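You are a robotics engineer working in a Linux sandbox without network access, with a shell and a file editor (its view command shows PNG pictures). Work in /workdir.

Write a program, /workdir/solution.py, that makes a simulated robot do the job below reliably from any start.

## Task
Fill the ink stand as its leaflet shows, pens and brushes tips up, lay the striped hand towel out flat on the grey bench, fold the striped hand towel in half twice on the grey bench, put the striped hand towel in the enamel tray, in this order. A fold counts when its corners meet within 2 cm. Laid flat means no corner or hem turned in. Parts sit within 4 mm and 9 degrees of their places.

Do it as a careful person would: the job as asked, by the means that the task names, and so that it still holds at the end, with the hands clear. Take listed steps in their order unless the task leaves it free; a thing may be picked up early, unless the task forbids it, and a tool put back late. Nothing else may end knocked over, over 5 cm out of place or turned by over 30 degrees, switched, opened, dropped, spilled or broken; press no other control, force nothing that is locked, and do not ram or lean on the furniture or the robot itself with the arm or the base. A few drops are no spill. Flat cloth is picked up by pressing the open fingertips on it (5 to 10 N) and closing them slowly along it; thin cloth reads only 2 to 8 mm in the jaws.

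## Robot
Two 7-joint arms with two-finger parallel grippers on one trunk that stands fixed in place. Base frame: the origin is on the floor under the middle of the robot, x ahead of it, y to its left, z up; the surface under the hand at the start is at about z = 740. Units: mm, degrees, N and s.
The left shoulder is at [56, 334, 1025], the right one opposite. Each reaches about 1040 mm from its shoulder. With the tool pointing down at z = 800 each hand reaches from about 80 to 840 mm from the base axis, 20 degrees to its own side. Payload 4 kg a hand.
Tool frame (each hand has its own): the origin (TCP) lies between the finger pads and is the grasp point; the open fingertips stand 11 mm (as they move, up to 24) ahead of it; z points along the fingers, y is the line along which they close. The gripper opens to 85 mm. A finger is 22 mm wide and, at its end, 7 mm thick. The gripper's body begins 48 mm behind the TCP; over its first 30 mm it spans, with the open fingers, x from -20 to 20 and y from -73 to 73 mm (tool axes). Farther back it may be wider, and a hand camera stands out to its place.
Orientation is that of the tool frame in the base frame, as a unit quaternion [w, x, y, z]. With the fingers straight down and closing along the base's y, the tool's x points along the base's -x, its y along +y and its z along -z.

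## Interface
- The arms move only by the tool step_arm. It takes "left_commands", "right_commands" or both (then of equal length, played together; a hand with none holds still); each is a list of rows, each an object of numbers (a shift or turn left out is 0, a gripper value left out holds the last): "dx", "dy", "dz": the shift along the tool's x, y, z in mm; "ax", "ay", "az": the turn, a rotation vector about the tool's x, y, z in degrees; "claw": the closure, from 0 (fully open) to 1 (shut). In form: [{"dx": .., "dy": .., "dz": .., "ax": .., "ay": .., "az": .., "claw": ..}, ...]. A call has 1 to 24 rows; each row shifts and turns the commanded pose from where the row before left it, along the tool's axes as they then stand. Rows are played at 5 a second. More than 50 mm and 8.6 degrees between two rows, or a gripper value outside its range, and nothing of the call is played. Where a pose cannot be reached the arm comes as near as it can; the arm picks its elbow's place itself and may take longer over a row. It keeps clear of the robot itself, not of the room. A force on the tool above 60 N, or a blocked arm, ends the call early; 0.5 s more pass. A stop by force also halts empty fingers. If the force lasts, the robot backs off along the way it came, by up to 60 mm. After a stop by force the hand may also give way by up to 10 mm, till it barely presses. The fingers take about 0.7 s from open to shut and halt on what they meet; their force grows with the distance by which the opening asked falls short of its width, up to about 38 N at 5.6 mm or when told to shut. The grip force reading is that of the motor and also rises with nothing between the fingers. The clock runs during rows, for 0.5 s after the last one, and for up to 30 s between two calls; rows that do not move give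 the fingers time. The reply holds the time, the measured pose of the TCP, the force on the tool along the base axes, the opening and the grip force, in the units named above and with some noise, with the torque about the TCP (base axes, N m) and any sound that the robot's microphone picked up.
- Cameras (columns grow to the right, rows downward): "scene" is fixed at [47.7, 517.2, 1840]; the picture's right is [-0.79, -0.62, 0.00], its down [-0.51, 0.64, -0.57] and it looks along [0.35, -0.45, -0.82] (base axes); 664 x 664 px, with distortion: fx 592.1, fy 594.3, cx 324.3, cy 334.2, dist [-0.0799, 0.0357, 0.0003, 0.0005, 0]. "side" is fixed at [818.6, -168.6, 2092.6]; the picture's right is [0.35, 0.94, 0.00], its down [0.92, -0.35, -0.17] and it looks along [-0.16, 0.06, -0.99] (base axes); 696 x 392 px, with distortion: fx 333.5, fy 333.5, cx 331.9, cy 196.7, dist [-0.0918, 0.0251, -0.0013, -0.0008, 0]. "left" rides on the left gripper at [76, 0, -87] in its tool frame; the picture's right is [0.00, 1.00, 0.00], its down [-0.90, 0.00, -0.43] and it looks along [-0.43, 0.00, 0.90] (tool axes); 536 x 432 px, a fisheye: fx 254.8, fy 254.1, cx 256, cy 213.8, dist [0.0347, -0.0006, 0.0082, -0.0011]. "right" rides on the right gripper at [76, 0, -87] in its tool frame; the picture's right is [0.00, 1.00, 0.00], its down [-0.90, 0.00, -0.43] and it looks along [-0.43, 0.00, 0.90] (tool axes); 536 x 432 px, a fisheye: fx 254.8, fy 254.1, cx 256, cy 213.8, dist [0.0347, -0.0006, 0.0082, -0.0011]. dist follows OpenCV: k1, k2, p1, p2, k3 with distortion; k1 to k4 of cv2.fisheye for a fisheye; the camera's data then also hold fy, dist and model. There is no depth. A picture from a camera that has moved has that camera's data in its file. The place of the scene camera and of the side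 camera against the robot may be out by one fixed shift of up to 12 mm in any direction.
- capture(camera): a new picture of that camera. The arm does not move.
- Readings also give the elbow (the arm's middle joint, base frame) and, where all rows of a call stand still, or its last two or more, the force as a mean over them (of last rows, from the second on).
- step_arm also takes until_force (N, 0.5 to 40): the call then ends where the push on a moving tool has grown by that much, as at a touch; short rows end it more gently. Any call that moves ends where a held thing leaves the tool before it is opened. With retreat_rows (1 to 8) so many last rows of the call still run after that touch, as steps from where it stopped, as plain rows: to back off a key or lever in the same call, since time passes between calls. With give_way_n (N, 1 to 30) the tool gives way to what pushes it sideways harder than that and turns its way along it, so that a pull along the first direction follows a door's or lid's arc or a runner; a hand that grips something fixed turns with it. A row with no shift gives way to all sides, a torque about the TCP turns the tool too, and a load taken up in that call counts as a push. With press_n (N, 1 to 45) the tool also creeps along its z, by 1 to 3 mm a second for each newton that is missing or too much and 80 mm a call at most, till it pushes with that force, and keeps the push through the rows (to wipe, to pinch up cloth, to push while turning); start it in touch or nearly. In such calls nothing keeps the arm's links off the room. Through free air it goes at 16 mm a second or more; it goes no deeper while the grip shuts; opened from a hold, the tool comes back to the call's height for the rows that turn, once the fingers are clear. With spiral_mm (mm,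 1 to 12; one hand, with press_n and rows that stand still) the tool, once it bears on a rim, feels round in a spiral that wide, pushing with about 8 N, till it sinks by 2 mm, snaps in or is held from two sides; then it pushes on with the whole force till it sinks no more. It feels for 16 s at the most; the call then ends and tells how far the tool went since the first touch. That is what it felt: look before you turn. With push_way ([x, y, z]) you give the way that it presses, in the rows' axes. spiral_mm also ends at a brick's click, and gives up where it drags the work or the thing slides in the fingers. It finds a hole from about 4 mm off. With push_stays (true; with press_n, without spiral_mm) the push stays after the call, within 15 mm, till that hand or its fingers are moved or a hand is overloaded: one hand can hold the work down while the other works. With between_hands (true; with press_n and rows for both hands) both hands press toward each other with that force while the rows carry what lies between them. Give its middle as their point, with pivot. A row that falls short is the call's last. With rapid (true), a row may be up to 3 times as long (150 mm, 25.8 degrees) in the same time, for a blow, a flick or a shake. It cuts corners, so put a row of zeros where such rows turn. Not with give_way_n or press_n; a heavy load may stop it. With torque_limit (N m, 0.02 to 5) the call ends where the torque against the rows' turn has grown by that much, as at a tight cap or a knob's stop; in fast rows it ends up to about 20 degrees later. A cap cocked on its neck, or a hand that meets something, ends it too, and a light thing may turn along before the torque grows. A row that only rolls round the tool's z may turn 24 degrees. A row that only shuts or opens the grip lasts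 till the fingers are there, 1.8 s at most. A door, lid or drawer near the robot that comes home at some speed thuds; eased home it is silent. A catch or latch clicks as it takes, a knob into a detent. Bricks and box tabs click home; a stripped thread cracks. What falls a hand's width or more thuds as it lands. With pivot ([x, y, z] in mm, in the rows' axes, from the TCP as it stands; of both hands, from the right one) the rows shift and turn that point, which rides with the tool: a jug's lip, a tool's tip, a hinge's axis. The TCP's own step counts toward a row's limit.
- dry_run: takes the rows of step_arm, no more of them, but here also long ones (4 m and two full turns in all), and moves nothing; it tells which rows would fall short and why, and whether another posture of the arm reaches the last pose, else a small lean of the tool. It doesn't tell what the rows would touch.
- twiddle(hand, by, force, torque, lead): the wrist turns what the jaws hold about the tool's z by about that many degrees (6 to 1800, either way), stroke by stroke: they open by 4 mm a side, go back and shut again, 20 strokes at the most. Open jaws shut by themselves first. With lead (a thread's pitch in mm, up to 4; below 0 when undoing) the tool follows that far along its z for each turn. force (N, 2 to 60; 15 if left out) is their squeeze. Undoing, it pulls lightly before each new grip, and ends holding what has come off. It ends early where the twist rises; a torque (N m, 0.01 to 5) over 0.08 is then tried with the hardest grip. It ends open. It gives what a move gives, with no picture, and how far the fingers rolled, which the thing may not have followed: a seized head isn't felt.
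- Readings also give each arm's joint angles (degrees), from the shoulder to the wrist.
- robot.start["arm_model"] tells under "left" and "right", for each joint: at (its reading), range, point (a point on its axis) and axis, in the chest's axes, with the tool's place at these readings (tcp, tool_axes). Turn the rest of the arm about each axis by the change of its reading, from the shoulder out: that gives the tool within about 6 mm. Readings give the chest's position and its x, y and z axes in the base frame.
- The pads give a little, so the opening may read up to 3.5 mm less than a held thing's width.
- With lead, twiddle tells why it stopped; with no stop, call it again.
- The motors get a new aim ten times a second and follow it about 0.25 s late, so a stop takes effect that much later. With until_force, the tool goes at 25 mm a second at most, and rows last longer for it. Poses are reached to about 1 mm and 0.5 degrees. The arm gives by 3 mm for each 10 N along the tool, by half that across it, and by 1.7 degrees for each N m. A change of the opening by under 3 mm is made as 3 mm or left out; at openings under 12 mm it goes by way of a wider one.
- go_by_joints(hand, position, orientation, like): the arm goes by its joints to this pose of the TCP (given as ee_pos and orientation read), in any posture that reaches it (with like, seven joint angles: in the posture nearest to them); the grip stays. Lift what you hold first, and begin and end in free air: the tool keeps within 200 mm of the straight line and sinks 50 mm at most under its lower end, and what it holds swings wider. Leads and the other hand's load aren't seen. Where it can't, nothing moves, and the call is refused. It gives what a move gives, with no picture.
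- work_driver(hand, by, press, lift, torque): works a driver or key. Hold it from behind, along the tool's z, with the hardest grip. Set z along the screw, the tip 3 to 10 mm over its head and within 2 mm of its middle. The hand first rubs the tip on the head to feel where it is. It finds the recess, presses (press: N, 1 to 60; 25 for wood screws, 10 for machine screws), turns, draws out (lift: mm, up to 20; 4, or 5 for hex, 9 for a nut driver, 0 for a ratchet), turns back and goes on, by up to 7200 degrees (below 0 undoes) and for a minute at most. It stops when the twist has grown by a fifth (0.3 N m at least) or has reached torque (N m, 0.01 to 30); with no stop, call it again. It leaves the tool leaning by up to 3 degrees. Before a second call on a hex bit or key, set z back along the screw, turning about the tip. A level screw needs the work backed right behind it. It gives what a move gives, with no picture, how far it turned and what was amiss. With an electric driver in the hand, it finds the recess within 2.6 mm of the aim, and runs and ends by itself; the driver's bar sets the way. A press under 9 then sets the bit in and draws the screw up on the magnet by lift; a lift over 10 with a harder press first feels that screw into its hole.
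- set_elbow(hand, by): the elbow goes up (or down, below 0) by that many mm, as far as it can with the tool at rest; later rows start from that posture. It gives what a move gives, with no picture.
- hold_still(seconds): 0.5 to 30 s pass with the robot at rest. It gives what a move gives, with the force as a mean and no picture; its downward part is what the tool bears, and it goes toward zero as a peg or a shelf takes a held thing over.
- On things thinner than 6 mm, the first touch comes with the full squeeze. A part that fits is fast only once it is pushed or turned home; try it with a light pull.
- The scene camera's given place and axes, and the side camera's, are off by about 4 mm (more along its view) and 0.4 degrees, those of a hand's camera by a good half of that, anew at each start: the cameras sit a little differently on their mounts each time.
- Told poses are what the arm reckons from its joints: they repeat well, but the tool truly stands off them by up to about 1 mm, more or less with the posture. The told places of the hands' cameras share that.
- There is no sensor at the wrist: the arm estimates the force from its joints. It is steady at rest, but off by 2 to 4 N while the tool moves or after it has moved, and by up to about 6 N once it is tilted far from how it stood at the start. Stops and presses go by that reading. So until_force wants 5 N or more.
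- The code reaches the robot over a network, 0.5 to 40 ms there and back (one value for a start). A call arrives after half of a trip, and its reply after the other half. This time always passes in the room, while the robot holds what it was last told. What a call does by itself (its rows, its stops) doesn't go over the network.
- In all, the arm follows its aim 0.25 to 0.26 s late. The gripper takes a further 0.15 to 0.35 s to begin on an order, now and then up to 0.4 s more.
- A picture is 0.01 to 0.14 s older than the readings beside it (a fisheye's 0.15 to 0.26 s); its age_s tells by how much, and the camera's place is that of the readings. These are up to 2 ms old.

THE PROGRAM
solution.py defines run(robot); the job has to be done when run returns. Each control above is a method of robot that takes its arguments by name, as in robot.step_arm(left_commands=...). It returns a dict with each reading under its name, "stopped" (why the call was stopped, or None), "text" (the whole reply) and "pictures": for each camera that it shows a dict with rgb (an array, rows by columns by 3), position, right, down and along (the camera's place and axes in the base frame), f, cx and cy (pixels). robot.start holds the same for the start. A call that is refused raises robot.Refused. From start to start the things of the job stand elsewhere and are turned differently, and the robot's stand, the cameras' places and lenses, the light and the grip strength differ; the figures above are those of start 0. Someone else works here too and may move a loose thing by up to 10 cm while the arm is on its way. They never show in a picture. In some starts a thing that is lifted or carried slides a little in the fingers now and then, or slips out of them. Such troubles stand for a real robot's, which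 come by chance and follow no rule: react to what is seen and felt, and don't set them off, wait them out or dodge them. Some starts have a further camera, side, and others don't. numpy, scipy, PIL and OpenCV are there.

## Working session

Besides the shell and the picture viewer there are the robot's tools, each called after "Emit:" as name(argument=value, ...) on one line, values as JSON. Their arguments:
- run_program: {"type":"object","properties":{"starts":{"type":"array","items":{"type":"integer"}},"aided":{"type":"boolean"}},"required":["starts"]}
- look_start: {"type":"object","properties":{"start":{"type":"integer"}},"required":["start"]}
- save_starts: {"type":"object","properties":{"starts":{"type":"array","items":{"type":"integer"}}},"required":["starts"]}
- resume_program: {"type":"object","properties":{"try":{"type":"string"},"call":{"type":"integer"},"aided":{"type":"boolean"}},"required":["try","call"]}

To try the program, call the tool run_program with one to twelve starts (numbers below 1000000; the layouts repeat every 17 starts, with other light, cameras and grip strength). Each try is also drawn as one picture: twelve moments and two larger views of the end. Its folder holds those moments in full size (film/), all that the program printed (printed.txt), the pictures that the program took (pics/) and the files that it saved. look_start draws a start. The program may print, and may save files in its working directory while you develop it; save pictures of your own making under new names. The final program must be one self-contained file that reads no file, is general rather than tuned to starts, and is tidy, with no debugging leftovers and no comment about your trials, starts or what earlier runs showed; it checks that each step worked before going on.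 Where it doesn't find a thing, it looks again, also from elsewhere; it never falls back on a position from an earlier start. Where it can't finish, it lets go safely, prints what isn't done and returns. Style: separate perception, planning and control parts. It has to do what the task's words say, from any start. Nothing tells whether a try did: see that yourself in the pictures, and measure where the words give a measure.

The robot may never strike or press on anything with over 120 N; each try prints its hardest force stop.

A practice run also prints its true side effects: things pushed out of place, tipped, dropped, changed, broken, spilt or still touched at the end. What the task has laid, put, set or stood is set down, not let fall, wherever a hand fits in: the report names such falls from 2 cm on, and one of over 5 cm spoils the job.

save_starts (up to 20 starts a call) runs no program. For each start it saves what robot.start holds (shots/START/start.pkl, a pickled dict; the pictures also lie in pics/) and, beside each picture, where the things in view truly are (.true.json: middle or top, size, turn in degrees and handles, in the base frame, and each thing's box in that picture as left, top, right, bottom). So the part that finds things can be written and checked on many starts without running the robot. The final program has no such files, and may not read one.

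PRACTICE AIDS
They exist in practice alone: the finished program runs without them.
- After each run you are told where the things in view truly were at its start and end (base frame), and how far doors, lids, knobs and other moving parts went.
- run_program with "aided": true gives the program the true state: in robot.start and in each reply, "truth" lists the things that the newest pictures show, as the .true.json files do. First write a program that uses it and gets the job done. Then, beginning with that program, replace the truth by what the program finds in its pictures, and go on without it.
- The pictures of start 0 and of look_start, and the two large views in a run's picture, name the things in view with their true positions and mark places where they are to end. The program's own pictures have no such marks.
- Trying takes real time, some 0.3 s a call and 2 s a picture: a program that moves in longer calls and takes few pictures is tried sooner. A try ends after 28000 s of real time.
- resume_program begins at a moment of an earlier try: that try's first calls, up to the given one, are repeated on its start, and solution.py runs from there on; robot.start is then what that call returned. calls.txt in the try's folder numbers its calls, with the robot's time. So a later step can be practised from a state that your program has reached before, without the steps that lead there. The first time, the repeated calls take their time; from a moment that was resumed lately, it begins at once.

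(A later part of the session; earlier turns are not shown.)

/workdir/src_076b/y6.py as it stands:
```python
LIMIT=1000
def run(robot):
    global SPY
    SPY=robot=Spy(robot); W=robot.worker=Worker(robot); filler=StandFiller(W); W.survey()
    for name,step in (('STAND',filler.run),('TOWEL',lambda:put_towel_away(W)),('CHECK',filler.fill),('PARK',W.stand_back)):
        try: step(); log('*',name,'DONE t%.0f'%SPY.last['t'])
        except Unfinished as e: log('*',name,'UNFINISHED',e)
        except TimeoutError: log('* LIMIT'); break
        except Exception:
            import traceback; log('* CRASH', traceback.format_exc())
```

```bash
cd /workdir; cat src/b4_towel.py src/c2_towel.py
```

```text
# --------------------------------------------------------------------------------------
# Perception: the towel
# --------------------------------------------------------------------------------------

TOWEL_LENGTH, TOWEL_WIDTH = 354.0, 256.0
STRIPE_PERIOD, STRIPE_WIDTH = 44.4, 8.0
CLOTH_Z = BENCH_Z + 1.5
SIDES = ((1, 1), (1, -1), (-1, 1), (-1, -1))


@dataclass
class Corner:
    """A corner of the towel with the ways of its two hems. Stripes run along the short hem; at one end one lies on it."""
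    point: np.ndarray
    long: np.ndarray
    short: np.ndarray
    striped: bool
    score: float
    height: float = 0.0
    free: float = 0.0

    def inside(self, along_long, along_short):
        return self.point + self.long * along_long + self.short * along_short


def grid(first, second):
    return np.stack(np.meshgrid(first, second), -1).reshape(-1, 2).astype(float)


class Cloth:
    """The towel as it shows in one view, seen from above at the level where it lies."""

    def __init__(self, view, scene, middle, level=CLOTH_Z, tray=False):
        self.view = view
        self.plan = plan = Plan([view], middle - [240.0, 330.0], middle + [240.0, 330.0], level, 1.0)
        light, red, blue = np.moveaxis(plan.tones, -1, 0)
        self.stripe = np.clip((blue - red - 0.08) / 0.3, 0.0, 1.0) * (red < 0.0) * (blue + red < 0.2)
        cream = np.maximum((red - blue - 0.03) / 0.08, (light - 0.06) / 0.14) * (red < 0.14) * (blue > -0.17) * (light > -0.7)
        self.cover = np.clip(np.maximum(cream, 2.0 * self.stripe), 0.0, 1.0)
        other = ~plan.seen | (plan.xy[..., 0] < scene.front - 14.0)
        if scene.tray is not None and not tray:
            other |= plan.inside(footprint(scene.tray, TRAY_SIZE + 16.0))
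        if scene.stand is not None:
            other |= plan.inside(footprint(scene.stand, STAND_SIZE + 2.0))
        other |= scene.resample(scene.behind, plan)
        cloth = opened(closed((self.cover > 0.5) & ~other, 3), 3)
        pieces = blobs(cloth & grown(cloth & (plan.xy[..., 0] > scene.front + 8.0), 23), 2500)
        self.mask = max(pieces, key=lambda piece: self.stripe[piece].sum(), default=np.zeros_like(other))
        self.mask = ndimage.binary_fill_holes(self.mask)
        self.cover = np.where(shrunk(self.mask, 3), 1.0, self.cover * grown(self.mask, 4)).astype(np.float32)
        self.hidden = grown(other, 2)
        self.at_edge = plan.area(self.mask & (plan.xy[..., 0] < scene.front + 9.0)) > 200.0

    @property
    def area(self):
        return self.plan.area(self.mask)

    def covered(self, points):
        """The share of these points that the towel covers, of those that are in view."""
        seen = self.plan.values(~self.hidden, points) > 0.5
        return float((self.plan.values(self.mask, points)[seen] > 0.5).sum() / max(1, seen.sum()))

    def stripes(self):
        return opened((self.stripe > 0.6) & self.mask, 1)

    def trail(self, tip, side):
        """How far from a hand at `tip` the stripes run on away from the robot: the least of those strips on its inner side that are in view."""
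        ahead, inward = ((self.plan.xy[self.stripes()] - tip) * [1.0, -side]).T
        strips = [middle for middle in (45.0, 90.0, 135.0) if self.plan.values(~self.hidden, tip + [130.0, -side * (middle + 20.0)]) > 0.5]
        return min(ahead[np.abs(inward - middle) < 26.0].max(initial=0.0) for middle in strips or [45.0])

    def reach(self, point, headings):
        """How far the towel runs on from a point: the least for these headings."""
        steps = np.arange(0.0, 160.0, 0.5)
        return min(steps[self.plan.values(self.cover, point + steps[:, None] * way(angle)) > 0.5].max(initial=0.0) for angle in headings)

    def outline(self):
        contours, _ = cv2.findContours(self.mask.astype(np.uint8), cv2.RETR_EXTERNAL, cv2.CHAIN_APPROX_NONE)
        return self.plan.points(max(contours, key=len)[:, 0]) if contours else np.zeros((0, 2))

    def stripe_heading(self):
        """The way the stripes run, from -90 to 90, and how well they agree on it, from 0 to 1."""
        along_x, along_y = np.gradient(cv2.GaussianBlur(self.stripe.astype(np.float32), (0, 0), 2.0))
        doubled = ((along_x + 1j * along_y) ** 2)[shrunk(self.mask, 8)]
        return wrap(np.degrees(np.angle(doubled.sum())) / 2 + 90.0, 180.0), abs(doubled.sum()) / (abs(doubled).sum() + 1e-9)

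    def shear(self, frame):
        """By how many degrees the open towel's stripes stand off square to its long hems."""
        local = frame.local(np.c_[self.outline(), np.zeros(len(self.outline()))])
        hems = [local[(np.abs(local[:, 0] - side * TOWEL_WIDTH / 2) < 15.0) & (np.abs(local[:, 1]) < TOWEL_LENGTH / 2 - 25.0)] for side in (1, -1)]
        slopes = [np.polyfit(hem[:, 1], hem[:, 0], 1)[0] for hem in hems if len(hem) > 200]
        return float(self.stripe_heading()[0] - frame.yaw + np.degrees(np.mean(slopes))) if slopes else 0.0

    def tips(self):
        """Points a little inside the ends that stick out farthest, and last the middle."""
        core = self.plan.xy[shrunk(self.mask, 13)]
        if len(core) == 0:
            return []
        middle, tips = core.mean(0), []
        ends = [core[np.argmax(core @ way(angle))] for angle in range(0, 360, 15)]
        for end in sorted(ends, key=lambda end: -distance(end, middle)):
            if all(distance(end, tip) > 50.0 for tip in tips):
                tips.append(end)
        return tips + [core[np.linalg.norm(core - middle, axis=1).argmin()]]

    def corner_scores(self, points, longs, shorts, striped):
        """How well bare bench, cloth and stripes lie around each of these would-be corners, from 0 to 1."""
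        def mean(image, offsets):
            return self.plan.values(image, points[:, None] + offsets[:, :1] * longs[:, None] + offsets[:, 1:] * shorts[:, None]).mean(1)

        along, across = np.arange(2.0, 31.0, 4.0), np.arange(4.0, 27.0, 5.0)
        first = 0.0 if striped else STRIPE_PERIOD - STRIPE_WIDTH
        bare = 1.0 - np.maximum(self.cover, 0.5 * self.hidden)
        score = mean(bare, grid(along, [-2.5, -6.0])) * mean(bare, grid([-2.5, -6.0], along))
        score *= mean(self.cover, grid(along, [2.0, 5.0])) * mean(self.cover, grid([2.0, 5.0], along))
        score *= 1.0 - mean(self.stripe, grid(np.arange(13.0 if striped else 4.0, 31.0, 3.0), across))
        return score * (0.35 + 0.65 * mean(self.stripe, grid([first + 2.5, first + 5.5], across)))

    def free_hem(self, corner):
        """How far from a corner its short hem runs along bare bench, with no other layer over it."""
        along = np.arange(6.0, 80.0, 2.0)
        first = 0.0 if corner.striped else STRIPE_PERIOD - STRIPE_WIDTH

        def most(image, offsets):
            return np.max([self.plan.values(image, corner.inside(offset, along[:, None])) for offset in offsets], 0)

        clear = (most(1.0 - self.cover, (-4.0, -8.0, -12.0)) > 0.5) & (most(self.stripe, first + np.arange(-6.0, 15.0, 3.0)) > 0.4)
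        return float(along[np.argmin(np.r_[clear[:-1], False])])

    def best_corner(self, point, inward, reach, swing, kinds):
        """The likeliest corner near a point, with its bisector near the heading `inward`."""
        best = None
        for step, turn_step in ((2.0, 5.0), (0.7, 1.7)):
            steps, angles = np.arange(-reach, reach + 0.1, step), inward + np.arange(-swing, swing + 0.1, turn_step)
            points = np.repeat(point + grid(steps, steps), len(angles), 0)
            angles = np.tile(angles, len(steps) ** 2)
            for striped, sense in kinds:
                longs, shorts = way(angles - 45.0 * sense).T, way(angles + 45.0 * sense).T
                scores = self.corner_scores(points, longs, shorts, striped)
                index = scores.argmax()
                if best is None or scores[index] > best.score:
                    best = Corner(points[index], longs[index], shorts[index], striped, float(scores[index]))
            point, inward, reach, swing, kinds = best.point, heading(best.long + best.short), 1.4, 3.4, [kind_of(best)]
        return best

    def corners(self, least=0.25):
        """The corners that lie free on the bench, the clearest first."""
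        outline, found = self.outline(), []
        if len(outline) < 64:
            return found
        before, after = np.roll(outline, 16, 0) - outline, np.roll(outline, -16, 0) - outline
        bend = (before * after).sum(1) / (np.linalg.norm(before, axis=1) * np.linalg.norm(after, axis=1) + 1e-6)
        convex = self.plan.values(self.mask, outline + (before + after) / 4) > 0.5
        for index in np.flatnonzero((bend > -0.62) & (bend == ndimage.maximum_filter1d(bend, 21, mode="wrap")) & convex):
            inward = heading(unit(before[index]) + unit(after[index]))
            corner = self.best_corner(outline[index] - way(inward), inward, 6.0, 20.0, [(striped, sense) for striped in (True, False) for sense in (1, -1)])
            if corner.score > least and all(distance(corner.point, other.point) > 12.0 for other in found):
                found.append(corner)
        return sorted(found, key=lambda corner: -corner.score)


def kind_of(corner):
    return corner.striped, int(np.sign(wrap(heading(corner.short) - heading(corner.long))))


def seen_twice(first, second, corner):
    """The corner where two views agree on it: one that stands off the bench shows at different places in them."""
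    near, far = first.view.camera.point, second.view.camera.point
    best = None
    for height in np.arange(0.0, 56.0, 5.0):
        point = near + (at(corner.point, CLOTH_Z) - near) * (1.0 - height / (near[2] - CLOTH_Z))
        shown = far + (point - far) * (far[2] - CLOTH_Z) / (far[2] - point[2])
        other = second.best_corner(shown[:2], heading(corner.long + corner.short), 2.0, 5.0, [kind_of(corner)])
        if best is None or other.score > best.score:
            best = other
    rays = np.array([near - at(corner.point, CLOTH_Z), far - at(best.point, CLOTH_Z)])
    slopes = rays[:, :2] / rays[:, 2:]
    height = float(np.clip((best.point - corner.point) @ (slopes[0] - slopes[1]) / (np.sum((slopes[0] - slopes[1]) ** 2) + 1e-4), 0.0, 60.0))
    point = corner.point + slopes[0] * height if height > 15.0 else (corner.point + best.point) / 2
    return Corner(point, corner.long, corner.short, corner.striped, (corner.score + best.score) / 2, height, first.free_hem(corner))


def corner_of(frame, x, y):
    """The corner of an open towel on the side x, y (each 1 or -1) of its frame, which has x along the stripes."""
    point = frame.place([x * TOWEL_WIDTH / 2, y * TOWEL_LENGTH / 2, 0.0])[:2]
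    return Corner(point, -y * frame.axes[:2, 1], -x * frame.axes[:2, 0], False, 1.0, 0.0, 78.0)


def rough_frame(cloth):
    """The frame of a towel that lies mostly open, from its stripes and its outline; None if it does not."""
    if cloth.area < 0.45 * TOWEL_LENGTH * TOWEL_WIDTH:
        return None
    yaw, agreement = cloth.stripe_heading()
    axes = turn_z(yaw)[:2, :2]
    low, high = np.percentile(cloth.plan.xy[cloth.mask] @ axes, (0.3, 99.7), axis=0)
    middle = axes @ [high[0] - TOWEL_WIDTH / 2 if cloth.at_edge else (low[0] + high[0]) / 2, (low[1] + high[1]) / 2]
    inside = grid(np.linspace(-0.48, 0.48, 20) * TOWEL_WIDTH, np.linspace(-0.48, 0.48, 28) * TOWEL_LENGTH)
    return level_frame(middle, BENCH_Z, yaw) if agreement > 0.85 and cloth.covered(middle + inside @ axes.T) > 0.86 else None


def open_frame(cloth, corners):
    """If the towel lies mostly open: its frame, and by their sides those of its corners that lie out."""
    rough, found = rough_frame(cloth), {}
    if rough is None:
        return None, found
    for side in SIDES:
        near = [corner for corner in corners if corner.score > 0.5 and distance(corner.point, corner_of(rough, *side).point) < 24.0]
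        if near and angle_between(near[0].long, corner_of(rough, *side).long) < 25.0:
            found[side] = near[0]
    if len(found) < 2:
        return rough, {}
    points, sides = np.array([corner.point for corner in found.values()]), np.array(list(found))

    def misses(guess):
        placed = guess[:2] + sides * [TOWEL_WIDTH / 2, TOWEL_LENGTH / 2] @ turn_z(guess[2])[:2, :2].T
        return np.r_[(placed - points).ravel(), guess[2] - rough.yaw]

    fit = least_squares(misses, [*rough.point[:2], rough.yaw], loss="soft_l1", f_scale=3.0)
    lengths = np.linalg.norm(fit.fun[:-1].reshape(-1, 2), axis=1)
    return level_frame(fit.x[:2], BENCH_Z, fit.x[2]), {side: corner for (side, corner), length in zip(found.items(), lengths) if length < 10.5}


def lies_flat(cloth, frame, found, curl):
    """Whether all corners lie out, none curled higher than `curl`, and the towel covers its frame up to the rim on all sides."""
    if len(found) < 4 or max(corner.height for corner in found.values()) > curl:
        return False
    along = np.linspace(-1.0, 1.0, 30)
    rims = [grid([side], along) for side in (1, -1)] + [grid(along, [side]) for side in (1, -1)]
    return all(cloth.covered(frame.point[:2] + rim * [TOWEL_WIDTH / 2 - 11.0, TOWEL_LENGTH / 2 - 11.0] @ frame.axes[:2, :2].T) > 0.9 for rim in rims)


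@dataclass
class Folded:
    """The outline of the folded towel: a frame with x across its long side, its size, and how much of that it fills."""
    cloth: Cloth
    frame: Pose
    breadth: float
    depth: float
    filled: float

    @classmethod
    def of(cls, cloth):
        if not cloth.mask.any():
            return None
        middle, angle, breadth, depth = cloth.plan.rectangle(cloth.mask)
        return cls(cloth, level_frame(middle, BENCH_Z, wrap(angle - 90.0, 180.0)), breadth, depth, cloth.area / (breadth * depth))

    def measures(self, size, spare, filled):
        """Whether it has about this breadth and depth: layers that miss each other make it larger and less well filled."""
        excess = np.array([self.breadth, self.depth]) - size
        return bool(((-20.0 < excess) & (excess < spare)).all() and self.filled > filled and abs(self.frame.yaw) < 25.0)


def corner_spread(cloth):
    """About how far the four corners of the twice folded towel, at its near left, lie apart.

    The top layer ends where its hem stripe ends, or where that of the layer below comes out. A layer that is too long hides a short one.
    """
    middle, axes = cloth.plan.xy[cloth.mask].mean(0), turn_z(cloth.stripe_heading()[0])[:2, :2]
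    x, y = ((cloth.plan.xy[cloth.mask] - middle) @ axes).T
    left = np.percentile(y[np.abs(x) < 30.0], 99.5)
    near, far = np.percentile(x[np.abs(y - left + 21.0) < 14.0], (0.3, 99.7))
    pieces = [(cloth.plan.xy[piece] - middle) @ axes for piece in blobs(cloth.stripes(), 12)]
    pieces = [along for along in (piece[piece[:, 1] > left - 26.0, 0] for piece in pieces) if len(along) > 10]
    own = [along.min() for along in pieces if len(along) > 450 and np.ptp(along) > 70.0]
    below = [along.max() for along in pieces if along.min() < near + 12.0 and along.max() < near + 45.0]
< truncated lines 268-302 >
....0)):
    """The tool pose that has the closed fingertips at a point."""
    axes = tool_axes(facing, lean)
    return Pose(np.asarray(point, float) - axes[:, 2] * FINGER_REACH, axes)


def tip_of(pose):
    return pose.place(UP * FINGER_REACH)


def first_in_reach(hand, poses):
    return next((pose for pose in poses if reachable(hand, pose, 180.0)), poses[-1])


def flat_place(relief, scene):
    """The frame of the open towel on the bench, x along its stripes, with the most room for it and the fingers."""
    shares = np.linspace(-0.5, 0.5, 15)
    sides = [(grid([-0.5], shares), 9.0), (grid([0.5], shares), 30.0), (grid(shares, [-0.5, 0.5]), 14.0)]
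    rim = np.vstack([points for points, _ in sides]) * [TOWEL_WIDTH, TOWEL_LENGTH]
    wanted = np.concatenate([np.full(len(points), room) for points, room in sides])
    middles = grid(scene.front + TOWEL_WIDTH / 2 + np.arange(4.0, 90.0, 3.0), scene.stand.point[1] + np.arange(-150.0, 200.0, 4.0))
    best = None
    for yaw in np.arange(-16.0, 16.1, 2.0):
        spare = relief.plan.values(relief.room, middles[:, None] + rim @ turn_z(yaw)[:2, :2].T) - wanted
        scores = -np.log(np.exp(-spare / 6.0).sum(1)) * 6.0 - 0.15 * abs(yaw)
        if best is None or scores.max() > best[0]:
            best = scores.max(), level_frame(middles[scores.argmax()], BENCH_Z, yaw)
    return best[1]


@dataclass
class Hold:
    """A pinch on the towel: where the tool presses, and how it shifts while the jaws close."""
    hand: str
    tool: Pose
    opening: float
    shift: np.ndarray
    camera_inward: bool = True
    corner: Corner = None
    tilt: float = 0.0
    layered: bool = False
    thickness: tuple = (0.5, 20.0)

    def again(self, opening):
        """A pinch at the place where this one's jaws met."""
        return replace(self, tool=self.tool.shifted(at(self.shift, 0.0)), opening=opening, shift=np.zeros(2))

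    def pose(self, frame, x, y, height, lean=(0.0, 0.0)):
        """The tool over a point of a frame with its jaws closing along x; y, also of the lean, is towards the hand's own side."""
        side = SIDE[self.hand]
        axes = frame.axes @ turn([0.0, lean[0], 0.0]) @ tool_axes(-90.0 * side * (1.0 if self.camera_inward else -1.0), (0.0, side * (lean[1] + self.tilt)))
        return Pose(frame.place([x, y * side, height]) - axes[:, 2] * FINGER_REACH, axes)

    def near_pose(self, frame, x, y, height, lean=0.0):
        """Close to the robot the wrist has to lean ahead: as little as will do."""
        poses = [self.pose(frame, x, y, height, (more, 0.0)) for more in np.arange(lean, max(lean, 44.0) + 1.0, 2.0)]
        return next((pose for pose in poses if reachable(self.hand, pose.shifted([-6.0, 0.0, 0.0]), 180.0)), poses[-1])


def pinch_pose(hand, point, facing, opening, relief, scene):
    """A tool with both open fingertips just over the ground, leaning only about the line of its jaws; None if there is none."""
    floor = scene.floor_under(point)
    for tilt in (0.0, 7.0, -7.0, 14.0, -14.0, 21.0, -21.0):
        tool = tip_pose(at(point - way(facing) * 0.3 * tilt, floor + 5.0 + 0.2 * abs(tilt)), facing, way(facing) * tilt)
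        fingers = tool.place(box_points((-4, -opening / 2 - 5, FINGER_REACH), (4, opening / 2 + 5, FINGER_REACH)))
        if reachable(hand, tool, 130.0) and fingers[:, 0].min() > scene.front and relief.clearance(tool, hand_points(opening + 2.0)) > 2.0:
            return tool
    return None


def corner_holds(hand, corner, relief, scene, other_way=False):
    """At a corner, closing across its long hem. Where little of it lies free, the outer finger sweeps it up from the bench."""
    depth, shift = (HEM_DEPTH, 0.0) if (corner.free > 46.0) != other_way else (HEM_DEPTH - 13.0, HEM_OPENING / 2)
    point, holds = corner.inside(HEM_OFFSET, depth), []
    for inward in (True, False):
        tool = pinch_pose(hand, point, heading(corner.long * (1.0 if inward else -1.0)), HEM_OPENING, relief, scene)
        if tool is not None:
            holds.append(Hold(hand, tool, HEM_OPENING, corner.short * shift, inward, corner))
    return holds


def plain_holds(hand, point, relief, scene):
    """From above on whatever lies there, with the jaws turned any way."""
    pointing = heading(at(point, 0.0) - shoulder(hand))
    tools = [pinch_pose(hand, point, pointing + turned, HEM_OPENING, relief, scene) for turned in (0.0, 45.0, -45.0, 90.0, -90.0)]
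    return [Hold(hand, tool, HEM_OPENING, np.zeros(2)) for tool in tools if tool is not None][:1]


def sliding_poses(hand, start, goal, facing, relief):
    """Closed fingertips over two points of the bench, turned alike and as near to `facing` as may be; None if there are none."""
    for lean in (0.0, 10.0, 20.0):
        for turned in (0.0, 45.0, -45.0, 90.0, -90.0, 135.0, -135.0, 180.0):
            poses = [tip_pose(at(point, BENCH_Z + 6.0), facing + turned, (lean, 0.0)) for point in (start, goal)]
            if all(reachable(hand, pose, 130.0) and relief.clearance(pose, hand_points(0.0)) > 2.0 for pose in poses):
                return poses
    return None


def hands_apart(first, second):
    """The least distance between two hands at these tool poses."""
    points = hand_points(HEM_OPENING)
    return float(np.linalg.norm(first.place(points)[:, None] - second.place(points), axis=-1).min())


def raise_route(hold, place, tool):
    """Up from where the tool is, till the towel hangs free from one hand."""
    start = place.local(tip_of(tool))
    return [hold.pose(place, 0.4 * start[0], 0.5 * start[1] * SIDE[hold.hand], 230.0, (0.0, 10.0)),
            hold.pose(place, -5.0, -190.0, 465.0, (0.0, 30.0))]


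def draw_route(hold, place):
    """Down towards the hand's own side, so that the towel trails out on the bench."""
    return [hold.pose(place, -5.0, -170.0, 400.0, (0.0, 30.0)), hold.pose(place, 10.0, 255.0, 62.0, (0.0, 10.0))]


def hang_pose(hold, place, span):
    return hold.pose(place, -20.0, span / 2, 285.0, (12.0, 0.0))


def drag_way(start, end, length):
    """Distances and heights for the hands: down till what hangs from them lands at `start`, then round it towards `end`."""
    arc = [way(angle) * length * [np.sign(end - start), 1.0] + [start, 0.0] for angle in (90.0, 68.0, 48.0, 28.0)]
    return [(start, length + 40.0), *arc]


def diagonal_route(hold, place, span, away):
    """Lay what hangs between the hands on the bench and draw it out, going away from the robot or towards it."""
    start, end = (-TOWEL_WIDTH / 2 - 20.0, 100.0) if away else (TOWEL_WIDTH / 2, -100.0)
    steps = [*drag_way(start, end, 150.0 if span > LONG_SPAN + 35.0 else HANGING), (end, 36.0)]
    return [hold.near_pose(place, x, span / 2, height, 6.0) for x, height in steps]


def edge_route(hold, edge, span):
    """From the far side to just beyond the bench's front edge; the last pose but one is a place to look from."""
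    start = TOWEL_WIDTH + 10.0
    return [*(hold.near_pose(edge, x, span / 2, height, 5.0) for x, height in drag_way(start, 0.0, HANGING)), hold.near_pose(edge, -PAST_EDGE, span / 2, 14.0)]


def second_places(anchor, held, diagonal_end, corners, tips):
    """Where the other end of the held long hem may be: corners, then mere tips, the likeliest first.

    Failing that the far end will do, unless the towel has just been laid down by that diagonal.
    """
    def beyond(point):
        return distance(point, held) > TOWEL_LENGTH + 4.0

    def fits(corner):
        return distance(corner.point, held) > 265.0 if anchor is None else corner.striped != anchor.striped and distance(corner.point, held) > 180.0

    corners = [corner for corner in corners if corner.score > 0.5 and corner.height < 16.0 and fits(corner)]
    corners.sort(key=lambda corner: beyond(corner.point) - corner_merit(corner))
    tips = [tip for tip in tips if distance(tip, held) > 220.0]
    if diagonal_end is None:
        return corners, sorted(tips, key=lambda tip: -distance(tip, held))[:2]
    across = way(heading(diagonal_end - held) + 90.0)

    def aside(point):
        return abs((point - held[:2]) @ across)

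    return ([corner for corner in corners if aside(corner.point) > 70.0 and not beyond(corner.point)],
            sorted((tip for tip in tips if aside(tip) > 70.0), key=lambda tip: -aside(tip))[:2])


def hem_to_lay_anew(cloth, frame, found, better):
    """The ends of the better long hem of an open towel, or of the worse. One that is turned in is taken where the hem begins."""
    far, near = (((x, 1) in found) + ((x, -1) in found) for x in (1, -1))
    x, ends = 1 if far == near or (far > near) == better else -1, []
    for y in (1, -1):
        end = corner_of(frame, x, y)
        along = next((along for along in np.arange(0.0, 48.0, 4.0) if cloth.covered(end.inside(along + np.array([[-3.0], [10.0]]), 5.0)) == 1.0), 48.0)
        end.point, end.striped = found[x, y].point if (x, y) in found else end.inside(along, 0.0), y > 0
        ends.append(end)
    return ends


@dataclass
class Drape:
    """How to lift the towel by a crease and lay it down again, drawn out along the x of `end`.

    `start` and `end` are frames with their origin between the hands, which are `span` apart along y; `ridge` stands
    between the fingers and `length` hangs below them. The lower hem is sunk by `sink` beyond an `edge` and drawn over it, so that it cannot tuck under.
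    """
    start: Pose
    end: Pose
    span: float
    ridge: float
    length: float
    lean: float
    edge: Pose
    sink: float

    OPENING = 22.0

    def low(self, hold):
        """The height of the fingertips' middle when the lower one is just over the ground."""
        return 4.0 + (self.OPENING / 2 + 7.0) * np.sin(np.radians(self.lean)) + 0.1 * abs(hold.tilt)

    def lift_route(self, hold):
        """Up till the towel hangs free, and round to beyond the edge."""
        shift, swing = self.edge.place([-EDGE_CLEARANCE, 0.0, 0.0]) - self.start.point, wrap(self.edge.yaw - self.start.yaw)
        return [hold.pose(level_frame(self.start.point + shift * share, self.edge.point[2], self.start.yaw + swing * share),
                          0.0, self.span / 2, self.length + 42.0, (EDGE_LEAN * share, 0.0)) for share in np.linspace(0.0, 1.0, 9)]

    def lay_route(self, hold):
        half, low, radius = self.span / 2, self.low(hold), self.length - self.sink
        arc = [(-EDGE_CLEARANCE, radius), (0.0, radius), *(way(angle) * radius for angle in (60.0, 35.0))]
        ending = [(-20.0, low + 14.0, self.lean), (0.0, low, self.lean)]
        return [*(hold.pose(self.edge, x, half, height, (EDGE_LEAN, 0.0)) for x, height in arc),
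                *(hold.pose(self.end, x, half, height, (lean, 0.0)) for x, height, lean in ending)]

    def route(self, hold):
        return self.lift_route(hold) + self.lay_route(hold)

    def retreat(self, hold):
        """Off the cloth along the fingers without lifting it, then up."""
        lean = self.lean
        ahead, up = np.sin(np.radians(lean)) * (22.0 + self.ridge), np.cos(np.radians(lean)) * 24.0
        return [hold.pose(self.end, ahead, self.span / 2, self.low(hold) + up, (0.8 * lean, 0.0)),
                hold.pose(self.end, 1.2 * ahead, self.span / 2, self.low(hold) + 75.0, (0.5 * lean, 0.0))]

    def spare(self, holds, relief):
        """The room that the hands have at the end, in mm; far below 0 if it is out of reach."""
        body = hand_points(self.OPENING)
        body = body[body[:, 2] < 0.0]
        return min(relief.clearance(pose, body) if reachable(hold.hand, pose, 135.0) else -500.0
                   for hold in holds for pose in self.lay_route(hold)[4:] + self.retreat(hold))


def best_drape(plans, holds, relief):
    """The first of these plans that leaves the hands room, or else the least cramped."""
    return max(plans, key=lambda plan: min(6.0, plan.spare(holds, relief)))


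def crease_holds(crease, span, layered, relief):
    """Both hands on a crease that is to be, the left at its near end, with their wrists tilted clear of each other and of things.

    Two layers need a taller ridge; the thickness in the left hand's jaws tells whether both are in it.
    """
    opening = RIDGE_OPENING if layered else HEM_OPENING
    body = hand_points(opening)
    body = body[body[:, 2] < 0.0]

    def hold_at(hand, tilt):
        hold = Hold(hand, None, opening, np.zeros(2), hand == "left", None, tilt, layered)
        hold.tool = hold.pose(crease, 0.0, span / 2, 5.0 + 0.1 * abs(tilt), (-1.0 * layered, 0.0))
        if layered and hand == "left":
            hold.thickness = (3.0, 8.9)
        return hold

    def merit(holds):
        room = min(relief.clearance(hold.tool, body) if reachable(hold.hand, hold.tool) else -500.0 for hold in holds)
        return min(room, hands_apart(*(hold.tool for hold in holds)) - 18.0, 8.0) - 0.05 * sum(abs(hold.tilt) for hold in holds)

    return max(([hold_at("left", left), hold_at("right", right)] for left in (0.0, 7.0, 14.0, 21.0) for right in (0.0, 7.0, -7.0, -14.0)), key=merit)


def middle_crease(frame, shift, swing):
    """The frame of a crease along the x of the towel's frame, shifted and swung a little; its own x points across it."""
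    return level_frame(frame.place(at(shift, 0.0)), BENCH_Z, frame.yaw + 90.0 + swing)


def packet_hold(packet):
    """On the middle of the folded towel's right end: one finger rests on it, the other sweeps all layers up from the bench."""
    outward, tilt = -packet.frame.axes[:2, 1], 4.5
    point = packet.frame.point[:2] + outward * (packet.breadth / 2 + 5.0 - PACKET_OPENING / 2)
    tools = [tip_pose(at(point, BENCH_Z + 10.0), packet.frame.yaw, outward * tilt + packet.frame.axes[:2, 0] * lean) for lean in (0.0, 4.0, 8.0, 12.0)]
    return Hold("right", first_in_reach("right", tools), PACKET_OPENING, -outward * PACKET_OPENING / 2, layered=True)


def tray_route(hold, tray):
    """Draw the folded towel over the tray's left side and across it, the hand turning with what trails behind it.

    It stays low, for hanging free the towel would curl up.
    """
    start = tip_of(hold.tool)[:2] + hold.shift
    frame = level_frame(tray.point, BENCH_Z, wrap(tray.yaw, 180.0))
    lane = np.clip(frame.local(at(start, BENCH_Z))[0], -25.0, 15.0)
    before, over, end = (frame.place([lane, y, 0.0])[:2] for y in (125.0, 15.0, -52.0))
    ahead = start - unit(hold.shift) * 20.0
    stations = np.array([[*ahead, 55.0, 8.0], [*before, 82.0, 15.0], [*over, 72.0, 10.0], [*end, 34.0, 0.0], [*end, 16.0, 0.0]])
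    tail, route = start + unit(hold.shift) * 70.0, []
    for index in np.r_[np.linspace(0.0, 3.0, 13), 4.0]:
        x, y, height, lean = (np.interp(index, range(5), column) for column in stations.T)
        behind = unit(tail - [x, y])
        tail = [x, y] + behind * 70.0
        route.append(first_in_reach("right", [tip_pose([x, y, BENCH_Z + height], heading(behind) - 90.0, behind * lean + [more, 0.0])
                                              for more in (0.0, 5.0, 10.0)]))
    return route
```

```bash
cd /workdir; cat k15.py k35.py k36.py sv.py ed.py mk.sh src/y4.py src/y6.py; cat src/d_hands.py
```

```text
from sv import *
def scene_at(run,st,n):
    S=None
    for V in surveys(run,st):
        if V[0].rec['n']>n: break
        if S is not None and V[0].rec['n']>100: S.seated=set(PARTS)
        S=read_scene(V,S)
    S.seated=set(PARTS); return S
def cloth_at(run,st,n,S,middle=None):
    C=caps(run,st); i=[r['n'] for r in C].index(n); vs=[mkview(r) for r in C[i-1:i+1]]
    if middle is None: middle=vs[1].camera.point[:2]+[0,-20]
    cl=[Cloth(v,S,middle) for v in vs]
    corners=[seen_twice(a,b,c) for a,b in zip(cl,cl[::-1]) for c in a.corners()]; corners.sort(key=lambda c:-c.score)
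    corners=[c for i,c in enumerate(corners) if all(distance(c.point,o.point)>15 for o in corners[:i])]
    return cl[-1],corners
if __name__=='__main__':
    S=scene_at(49,56,411); R=Relief(S,towel=False); P=flat_place(R,S); print(S.front,P.point,P.yaw)
    for n in (411,438,499,508):
        cl,co=cloth_at(49,56,n,S); yaw,ag=cl.stripe_heading(); print(n,cl.area/354/256,yaw,ag,cl.at_edge,rough_frame(cl))
    fr=level_frame((254.4,-116.7),BENCH_Z,-2.4)
    for h in HANDS:
        a,b=[corner_of(e,1,SIDE[h]).inside(48.,45.) for e in (fr,P)]; print(h,a,b,sliding_poses(h,a,b,0.,R) is not None)
    im=np.uint8(np.clip((R.heights-740)*3,0,255))[:150,100:350][::-1,::-1]; cv2.imwrite('v/a.jpg',cv2.resize(im,None,fx=3,fy=3,interpolation=0))
from k15 import *
import glob
np.set_printoptions(precision=2,suppress=True,linewidth=200)
for st in (218,204,205,206,208,210,211,212,213,214,217,220):
    V=next(iter(surveys(77,st))); plan=Plan(V,SURVEY_LOW,SURVEY_HIGH,BENCH_Z+20.,2.); b,s=find_board(plan)
    T={t['name']:t for v in V for t in v.rec['truth']}; c=np.array(T['pen board']['centre'][:2]); m=plan.inside(footprint(level_frame(c,740,0),(280,150)))
    print(st,b and b.point,s,'tones',np.percentile(plan.tones[m],(25,50,75),axis=0).T.ravel(),'share %.2f'%coloured(plan,'board')[m].mean() if 'board' in COLOURS else '')
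    if st==218:
        t=plan.tones; g=t[...,0]-(t[...,1]+t[...,2])/3; im=np.uint8(np.clip(np.exp(np.stack([g+t[...,2],g,g+t[...,1]],-1))*125,0,255)); cv2.imwrite('v/a.jpg',im[::-1,::-1])
from k15 import *
np.set_printoptions(precision=2,suppress=True,linewidth=220)
ims=[]
for st in (218,204,205,206,208,210,211,212,213,214,217,220):
    V=next(iter(surveys(77,st))); T=truth(V); S=read_scene(V,None)
    print(st,'tray',S.tray is not None,'board',S.board is not None,end=' ')
    for v,name,sz in ((V[0],'pen board',(250,140)),(V[1],'enamel tray',(150,120)),(V[2],'striped hand towel',(60,60))):
        c=np.array(T[name]['centre'],float); pts=np.c_[c[:2]+grid(np.linspace(-.5,.5,15)*sz[0],np.linspace(-.5,.5,15)*sz[1]),np.full(225,c[2])]
        px=v.project(pts); t=v.sample(v.tones,px); raw=v.sample(np.float32(v.rec['pic']['rgb'] if 'pic' in v.rec else v.rgb),px); k=t[:,0]>np.median(t[:,0])
        print('|',name[:5],np.median(t[k],0),np.median(raw[k],0).astype(int),'b',np.exp(v.bench_tone).astype(int) if 0 else v.bench_tone,end=' ')
    print()
# evaluate the surveys of recorded runs: python3 sv.py RUN [RUN..]
from tl import *
def surveys(run,start):
    C=[r for r in caps(run,start) if r['hand'] in HANDS]; B={}; out=[]; cur=[]
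    for r in C:
        if r['tag'].startswith('survey'):
            v=mkview(r,B.get(r['hand'])); B.setdefault(r['hand'],v.bench_tone); cur.append(v)
            if len(cur)==3: yield cur; cur=[]
def truth(V):
    T={}
    for v in V: T.update(v.rec['T'])
    return T
if __name__=='__main__':
  for run in map(int,sys.argv[1:]):
    for d in sorted(glob.glob('runs/%03d_start*'%run)):
        st=int(d.split('start')[1]); S=None; line=[]
        for k,V in enumerate(surveys(run,st)):
            if k>3: break
            try: S=read_scene(V,S)
            except Exception as e: line.append('CRASH %s'%e); continue
            T=truth(V); bad=[]
            for p in PARTS:
                t=T.get(p.name)
                if not t: bad.append(p.colour+':unseen'); continue
                if 'ink stand' in T and distance(t['centre'],T['ink stand']['centre'])<100 and t['tilt']<5 and t['centre'][2]>768: continue
                ds=[distance(s,t['centre']) for s in S.spots[p]]; ok=[i for i,x in enumerate(ds) if x<(45 if p.shape is PEN else 30)]
                if not ok: bad.append(p.colour+':MISS')
                elif ok[0]: bad.append(p.colour+':#%d'%ok[0])
            for n,x in (('stand',S.stand),('tray',S.tray),('board',S.board),('towel',S.towel),('leaflet',S.leaflet)):
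                if x is None: bad.append('no '+n)
            line.append('[%d %s]'%(V[0].rec['n'],' '.join(bad)))
        print(run,st,st%17,*line,flush=True)
def sub(f,a,b,n=1):
    f='/workdir/src/'+f+'.py'; s=open(f).read(); assert a in s,(f,a); open(f,'w').write(s.replace(a,b) if n==0 else s.replace(a,b,n))
def cut(f,a,b,new):
    f='/workdir/src/'+f+'.py'; s=open(f).read(); i=s.index(a); j=s.index(b,i) if b else len(s); open(f,'w').write(s[:i]+new+s[j:])
def add(f,new):
    open('/workdir/src/'+f+'.py','a').write(new)
#!/bin/bash
cd /workdir; o="src/a_head.py $(ls src/[bc][0-9]*.py) src/d_hands.py $(ls src/e[0-9]*.py)"; for f in "$@"; do o="$o src/$f.py"; done; cat $o > solution.py; python3 -m py_compile solution.py
LIMIT=400
def run(robot):
    global SPY, TENT_HEIGHT
    SPY=robot=Spy(robot); W=robot.worker=Worker(robot)
    TENT_HEIGHT = 28.0 if START in (29,80,151,134,15,66) else 0.0; log('* V tent', TENT_HEIGHT)
    try:
        work=TowelWork(W); W.scene.seated=set(PARTS); work.settle(); log('* place',work.place.point,work.place.yaw,W.scene.front)
        for _ in range(3):
            flat=Spreader(work).run(); log('* FLAT')
            if Folder(work).run(flat, 18.0): log('* DONE'); break
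            log('* REDO'); work.give_up_holds()
    except Unfinished as e: log('* UNFINISHED',e)
    except TimeoutError: log('* LIMIT')
    except Exception:
        import traceback; log('* CRASH', traceback.format_exc())
LIMIT=1200
def run(robot):
    global SPY
    SPY=robot=Spy(robot); W=robot.worker=Worker(robot); filler=StandFiller(W); W.survey()
    for name,step in (('STAND',filler.run),('TOWEL',lambda:put_towel_away(W)),('CHECK',filler.fill),('PARK',W.stand_back)):
        try: step(); log('*',name,'DONE t%.0f'%SPY.last['t'])
        except Unfinished as e: log('*',name,'UNFINISHED',e)
        except TimeoutError: log('* LIMIT'); break
        except Exception:
            import traceback; log('* CRASH', traceback.format_exc())
# --------------------------------------------------------------------------------------
# Control: the arms
# --------------------------------------------------------------------------------------

class Hands:
    """Plays paths of tool poses on the arms and keeps track of the commanded poses."""

    ROWS_PER_CALL = 24

    def __init__(self, robot):
        self.robot = robot
        self.reading = robot.start
        self.arms = {hand: Arm(robot.start, hand) for hand in HANDS}
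        self.aim = {hand: self.pose(hand) for hand in HANDS}

    @property
    def time(self):
        return float(self.reading["t"])

    def pose(self, hand):
        w, x, y, z = self.reading[hand + "_orientation"]
        return Pose(np.array(self.reading[hand + "_ee_pos"], float), Rotation.from_quat([x, y, z, w]).as_matrix())

    def joints(self, hand):
        return np.array(self.reading[hand + "_joint angles"], float)

    def opening(self, hand):
        return float(self.reading[hand + "_gripper_width"])

    def grip_force(self, hand):
        return float(self.reading[hand + "_grasp_force"])

    def picture(self, camera):
        return self.robot.capture(camera=camera)["pictures"][camera]

    def rest(self, seconds=0.5):
        self.reading = {**self.reading, **self.robot.hold_still(seconds=seconds)}

    def forget_press(self, hands):
        """After a press the commanded pose is not known; in free air it is the measured one."""
        for hand in hands:
            self.aim[hand] = Pose(self.pose(hand).point, self.aim[hand].axes)

    def swing(self, hand, goal, joints):
        """Go by the joints into a posture, in as many parts as keep each near a straight line; tell whether it got there."""
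        arm, first = self.arms[hand], self.joints(hand)
        bulge = np.linalg.norm(arm.links((first + joints) / 2)[0].point - (self.aim[hand].point + goal.point) / 2)
        parts = 1 + int(np.sqrt(bulge / 95.0))
        for part in range(1, parts + 1):
            like = first + (joints - first) * part / parts
            pose = goal if part == parts else arm.links(like)[0]
            x, y, z, w = Rotation.from_matrix(pose.axes).as_quat().tolist()
            try:
                reply = self.robot.go_by_joints(hand=hand, position=pose.point.tolist(), orientation=[w, x, y, z], like=like.tolist())
            except self.robot.Refused:
                return False
            self.reading = {**self.reading, **reply}
            self.aim[hand] = self.pose(hand)
            if reply["stopped"]:
                return False
        return True

    def play(self, paths, openings=None, **options):
        """Play one pose per row for each hand in `paths`; return why it stopped, or None."""
        length = len(next(iter(paths.values())))
        for first in range(0, length, self.ROWS_PER_CALL):
            commands = {}
            for hand, path in paths.items():
                rows = []
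                for index in range(first, min(length, first + self.ROWS_PER_CALL)):
                    last, pose = self.aim[hand], path[index]
                    swing = Rotation.from_matrix(last.axes.T @ pose.axes).as_rotvec(degrees=True)
                    row = dict(zip(("dx", "dy", "dz", "ax", "ay", "az"), map(float, [*last.local(pose.point), *swing])))
                    if openings is not None:
                        row["claw"] = float(np.clip(1.0 - openings[index] / 85.0, 0.0, 1.0))
                    rows.append(row)
                    self.aim[hand] = pose
                commands[hand + "_commands"] = rows
            self.reading = self.robot.step_arm(**commands, **options)
            stopped = self.reading["stopped"] or ("out of reach" if "out of reach" in self.reading["text"] else None)
            for hand in paths:
                if stopped:
                    self.aim[hand] = self.pose(hand)
                elif "press_n" in options:
                    self.aim[hand] = Pose(self.pose(hand).point, self.aim[hand].axes)
            if stopped:
                return stopped
        return None

    def follow(self, routes, step=45.0, opening=None, **options):
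        """Go through waypoints in straight lines; the hands pass theirs at the same time."""
        paths = {hand: [] for hand in routes}
        last = dict(self.aim)
        for waypoints in zip(*routes.values()):
            goals = dict(zip(routes, waypoints))
            rows = max(rows_needed(hand, last[hand], goals[hand], step) for hand in routes)
            for hand in routes:
                paths[hand] += line_of(hand, last[hand], goals[hand], rows)
            last.update(goals)
        length = len(next(iter(paths.values())))
        return self.play(paths, None if opening is None else [opening] * length, **options)

    def move(self, hand, *waypoints, **options):
        return self.follow({hand: waypoints}, **options)

    def stay(self, hands, rows, opening=None, **options):
        paths = {hand: [self.aim[hand]] * rows for hand in hands}
        return self.play(paths, None if opening is None else [opening] * rows, **options)
```

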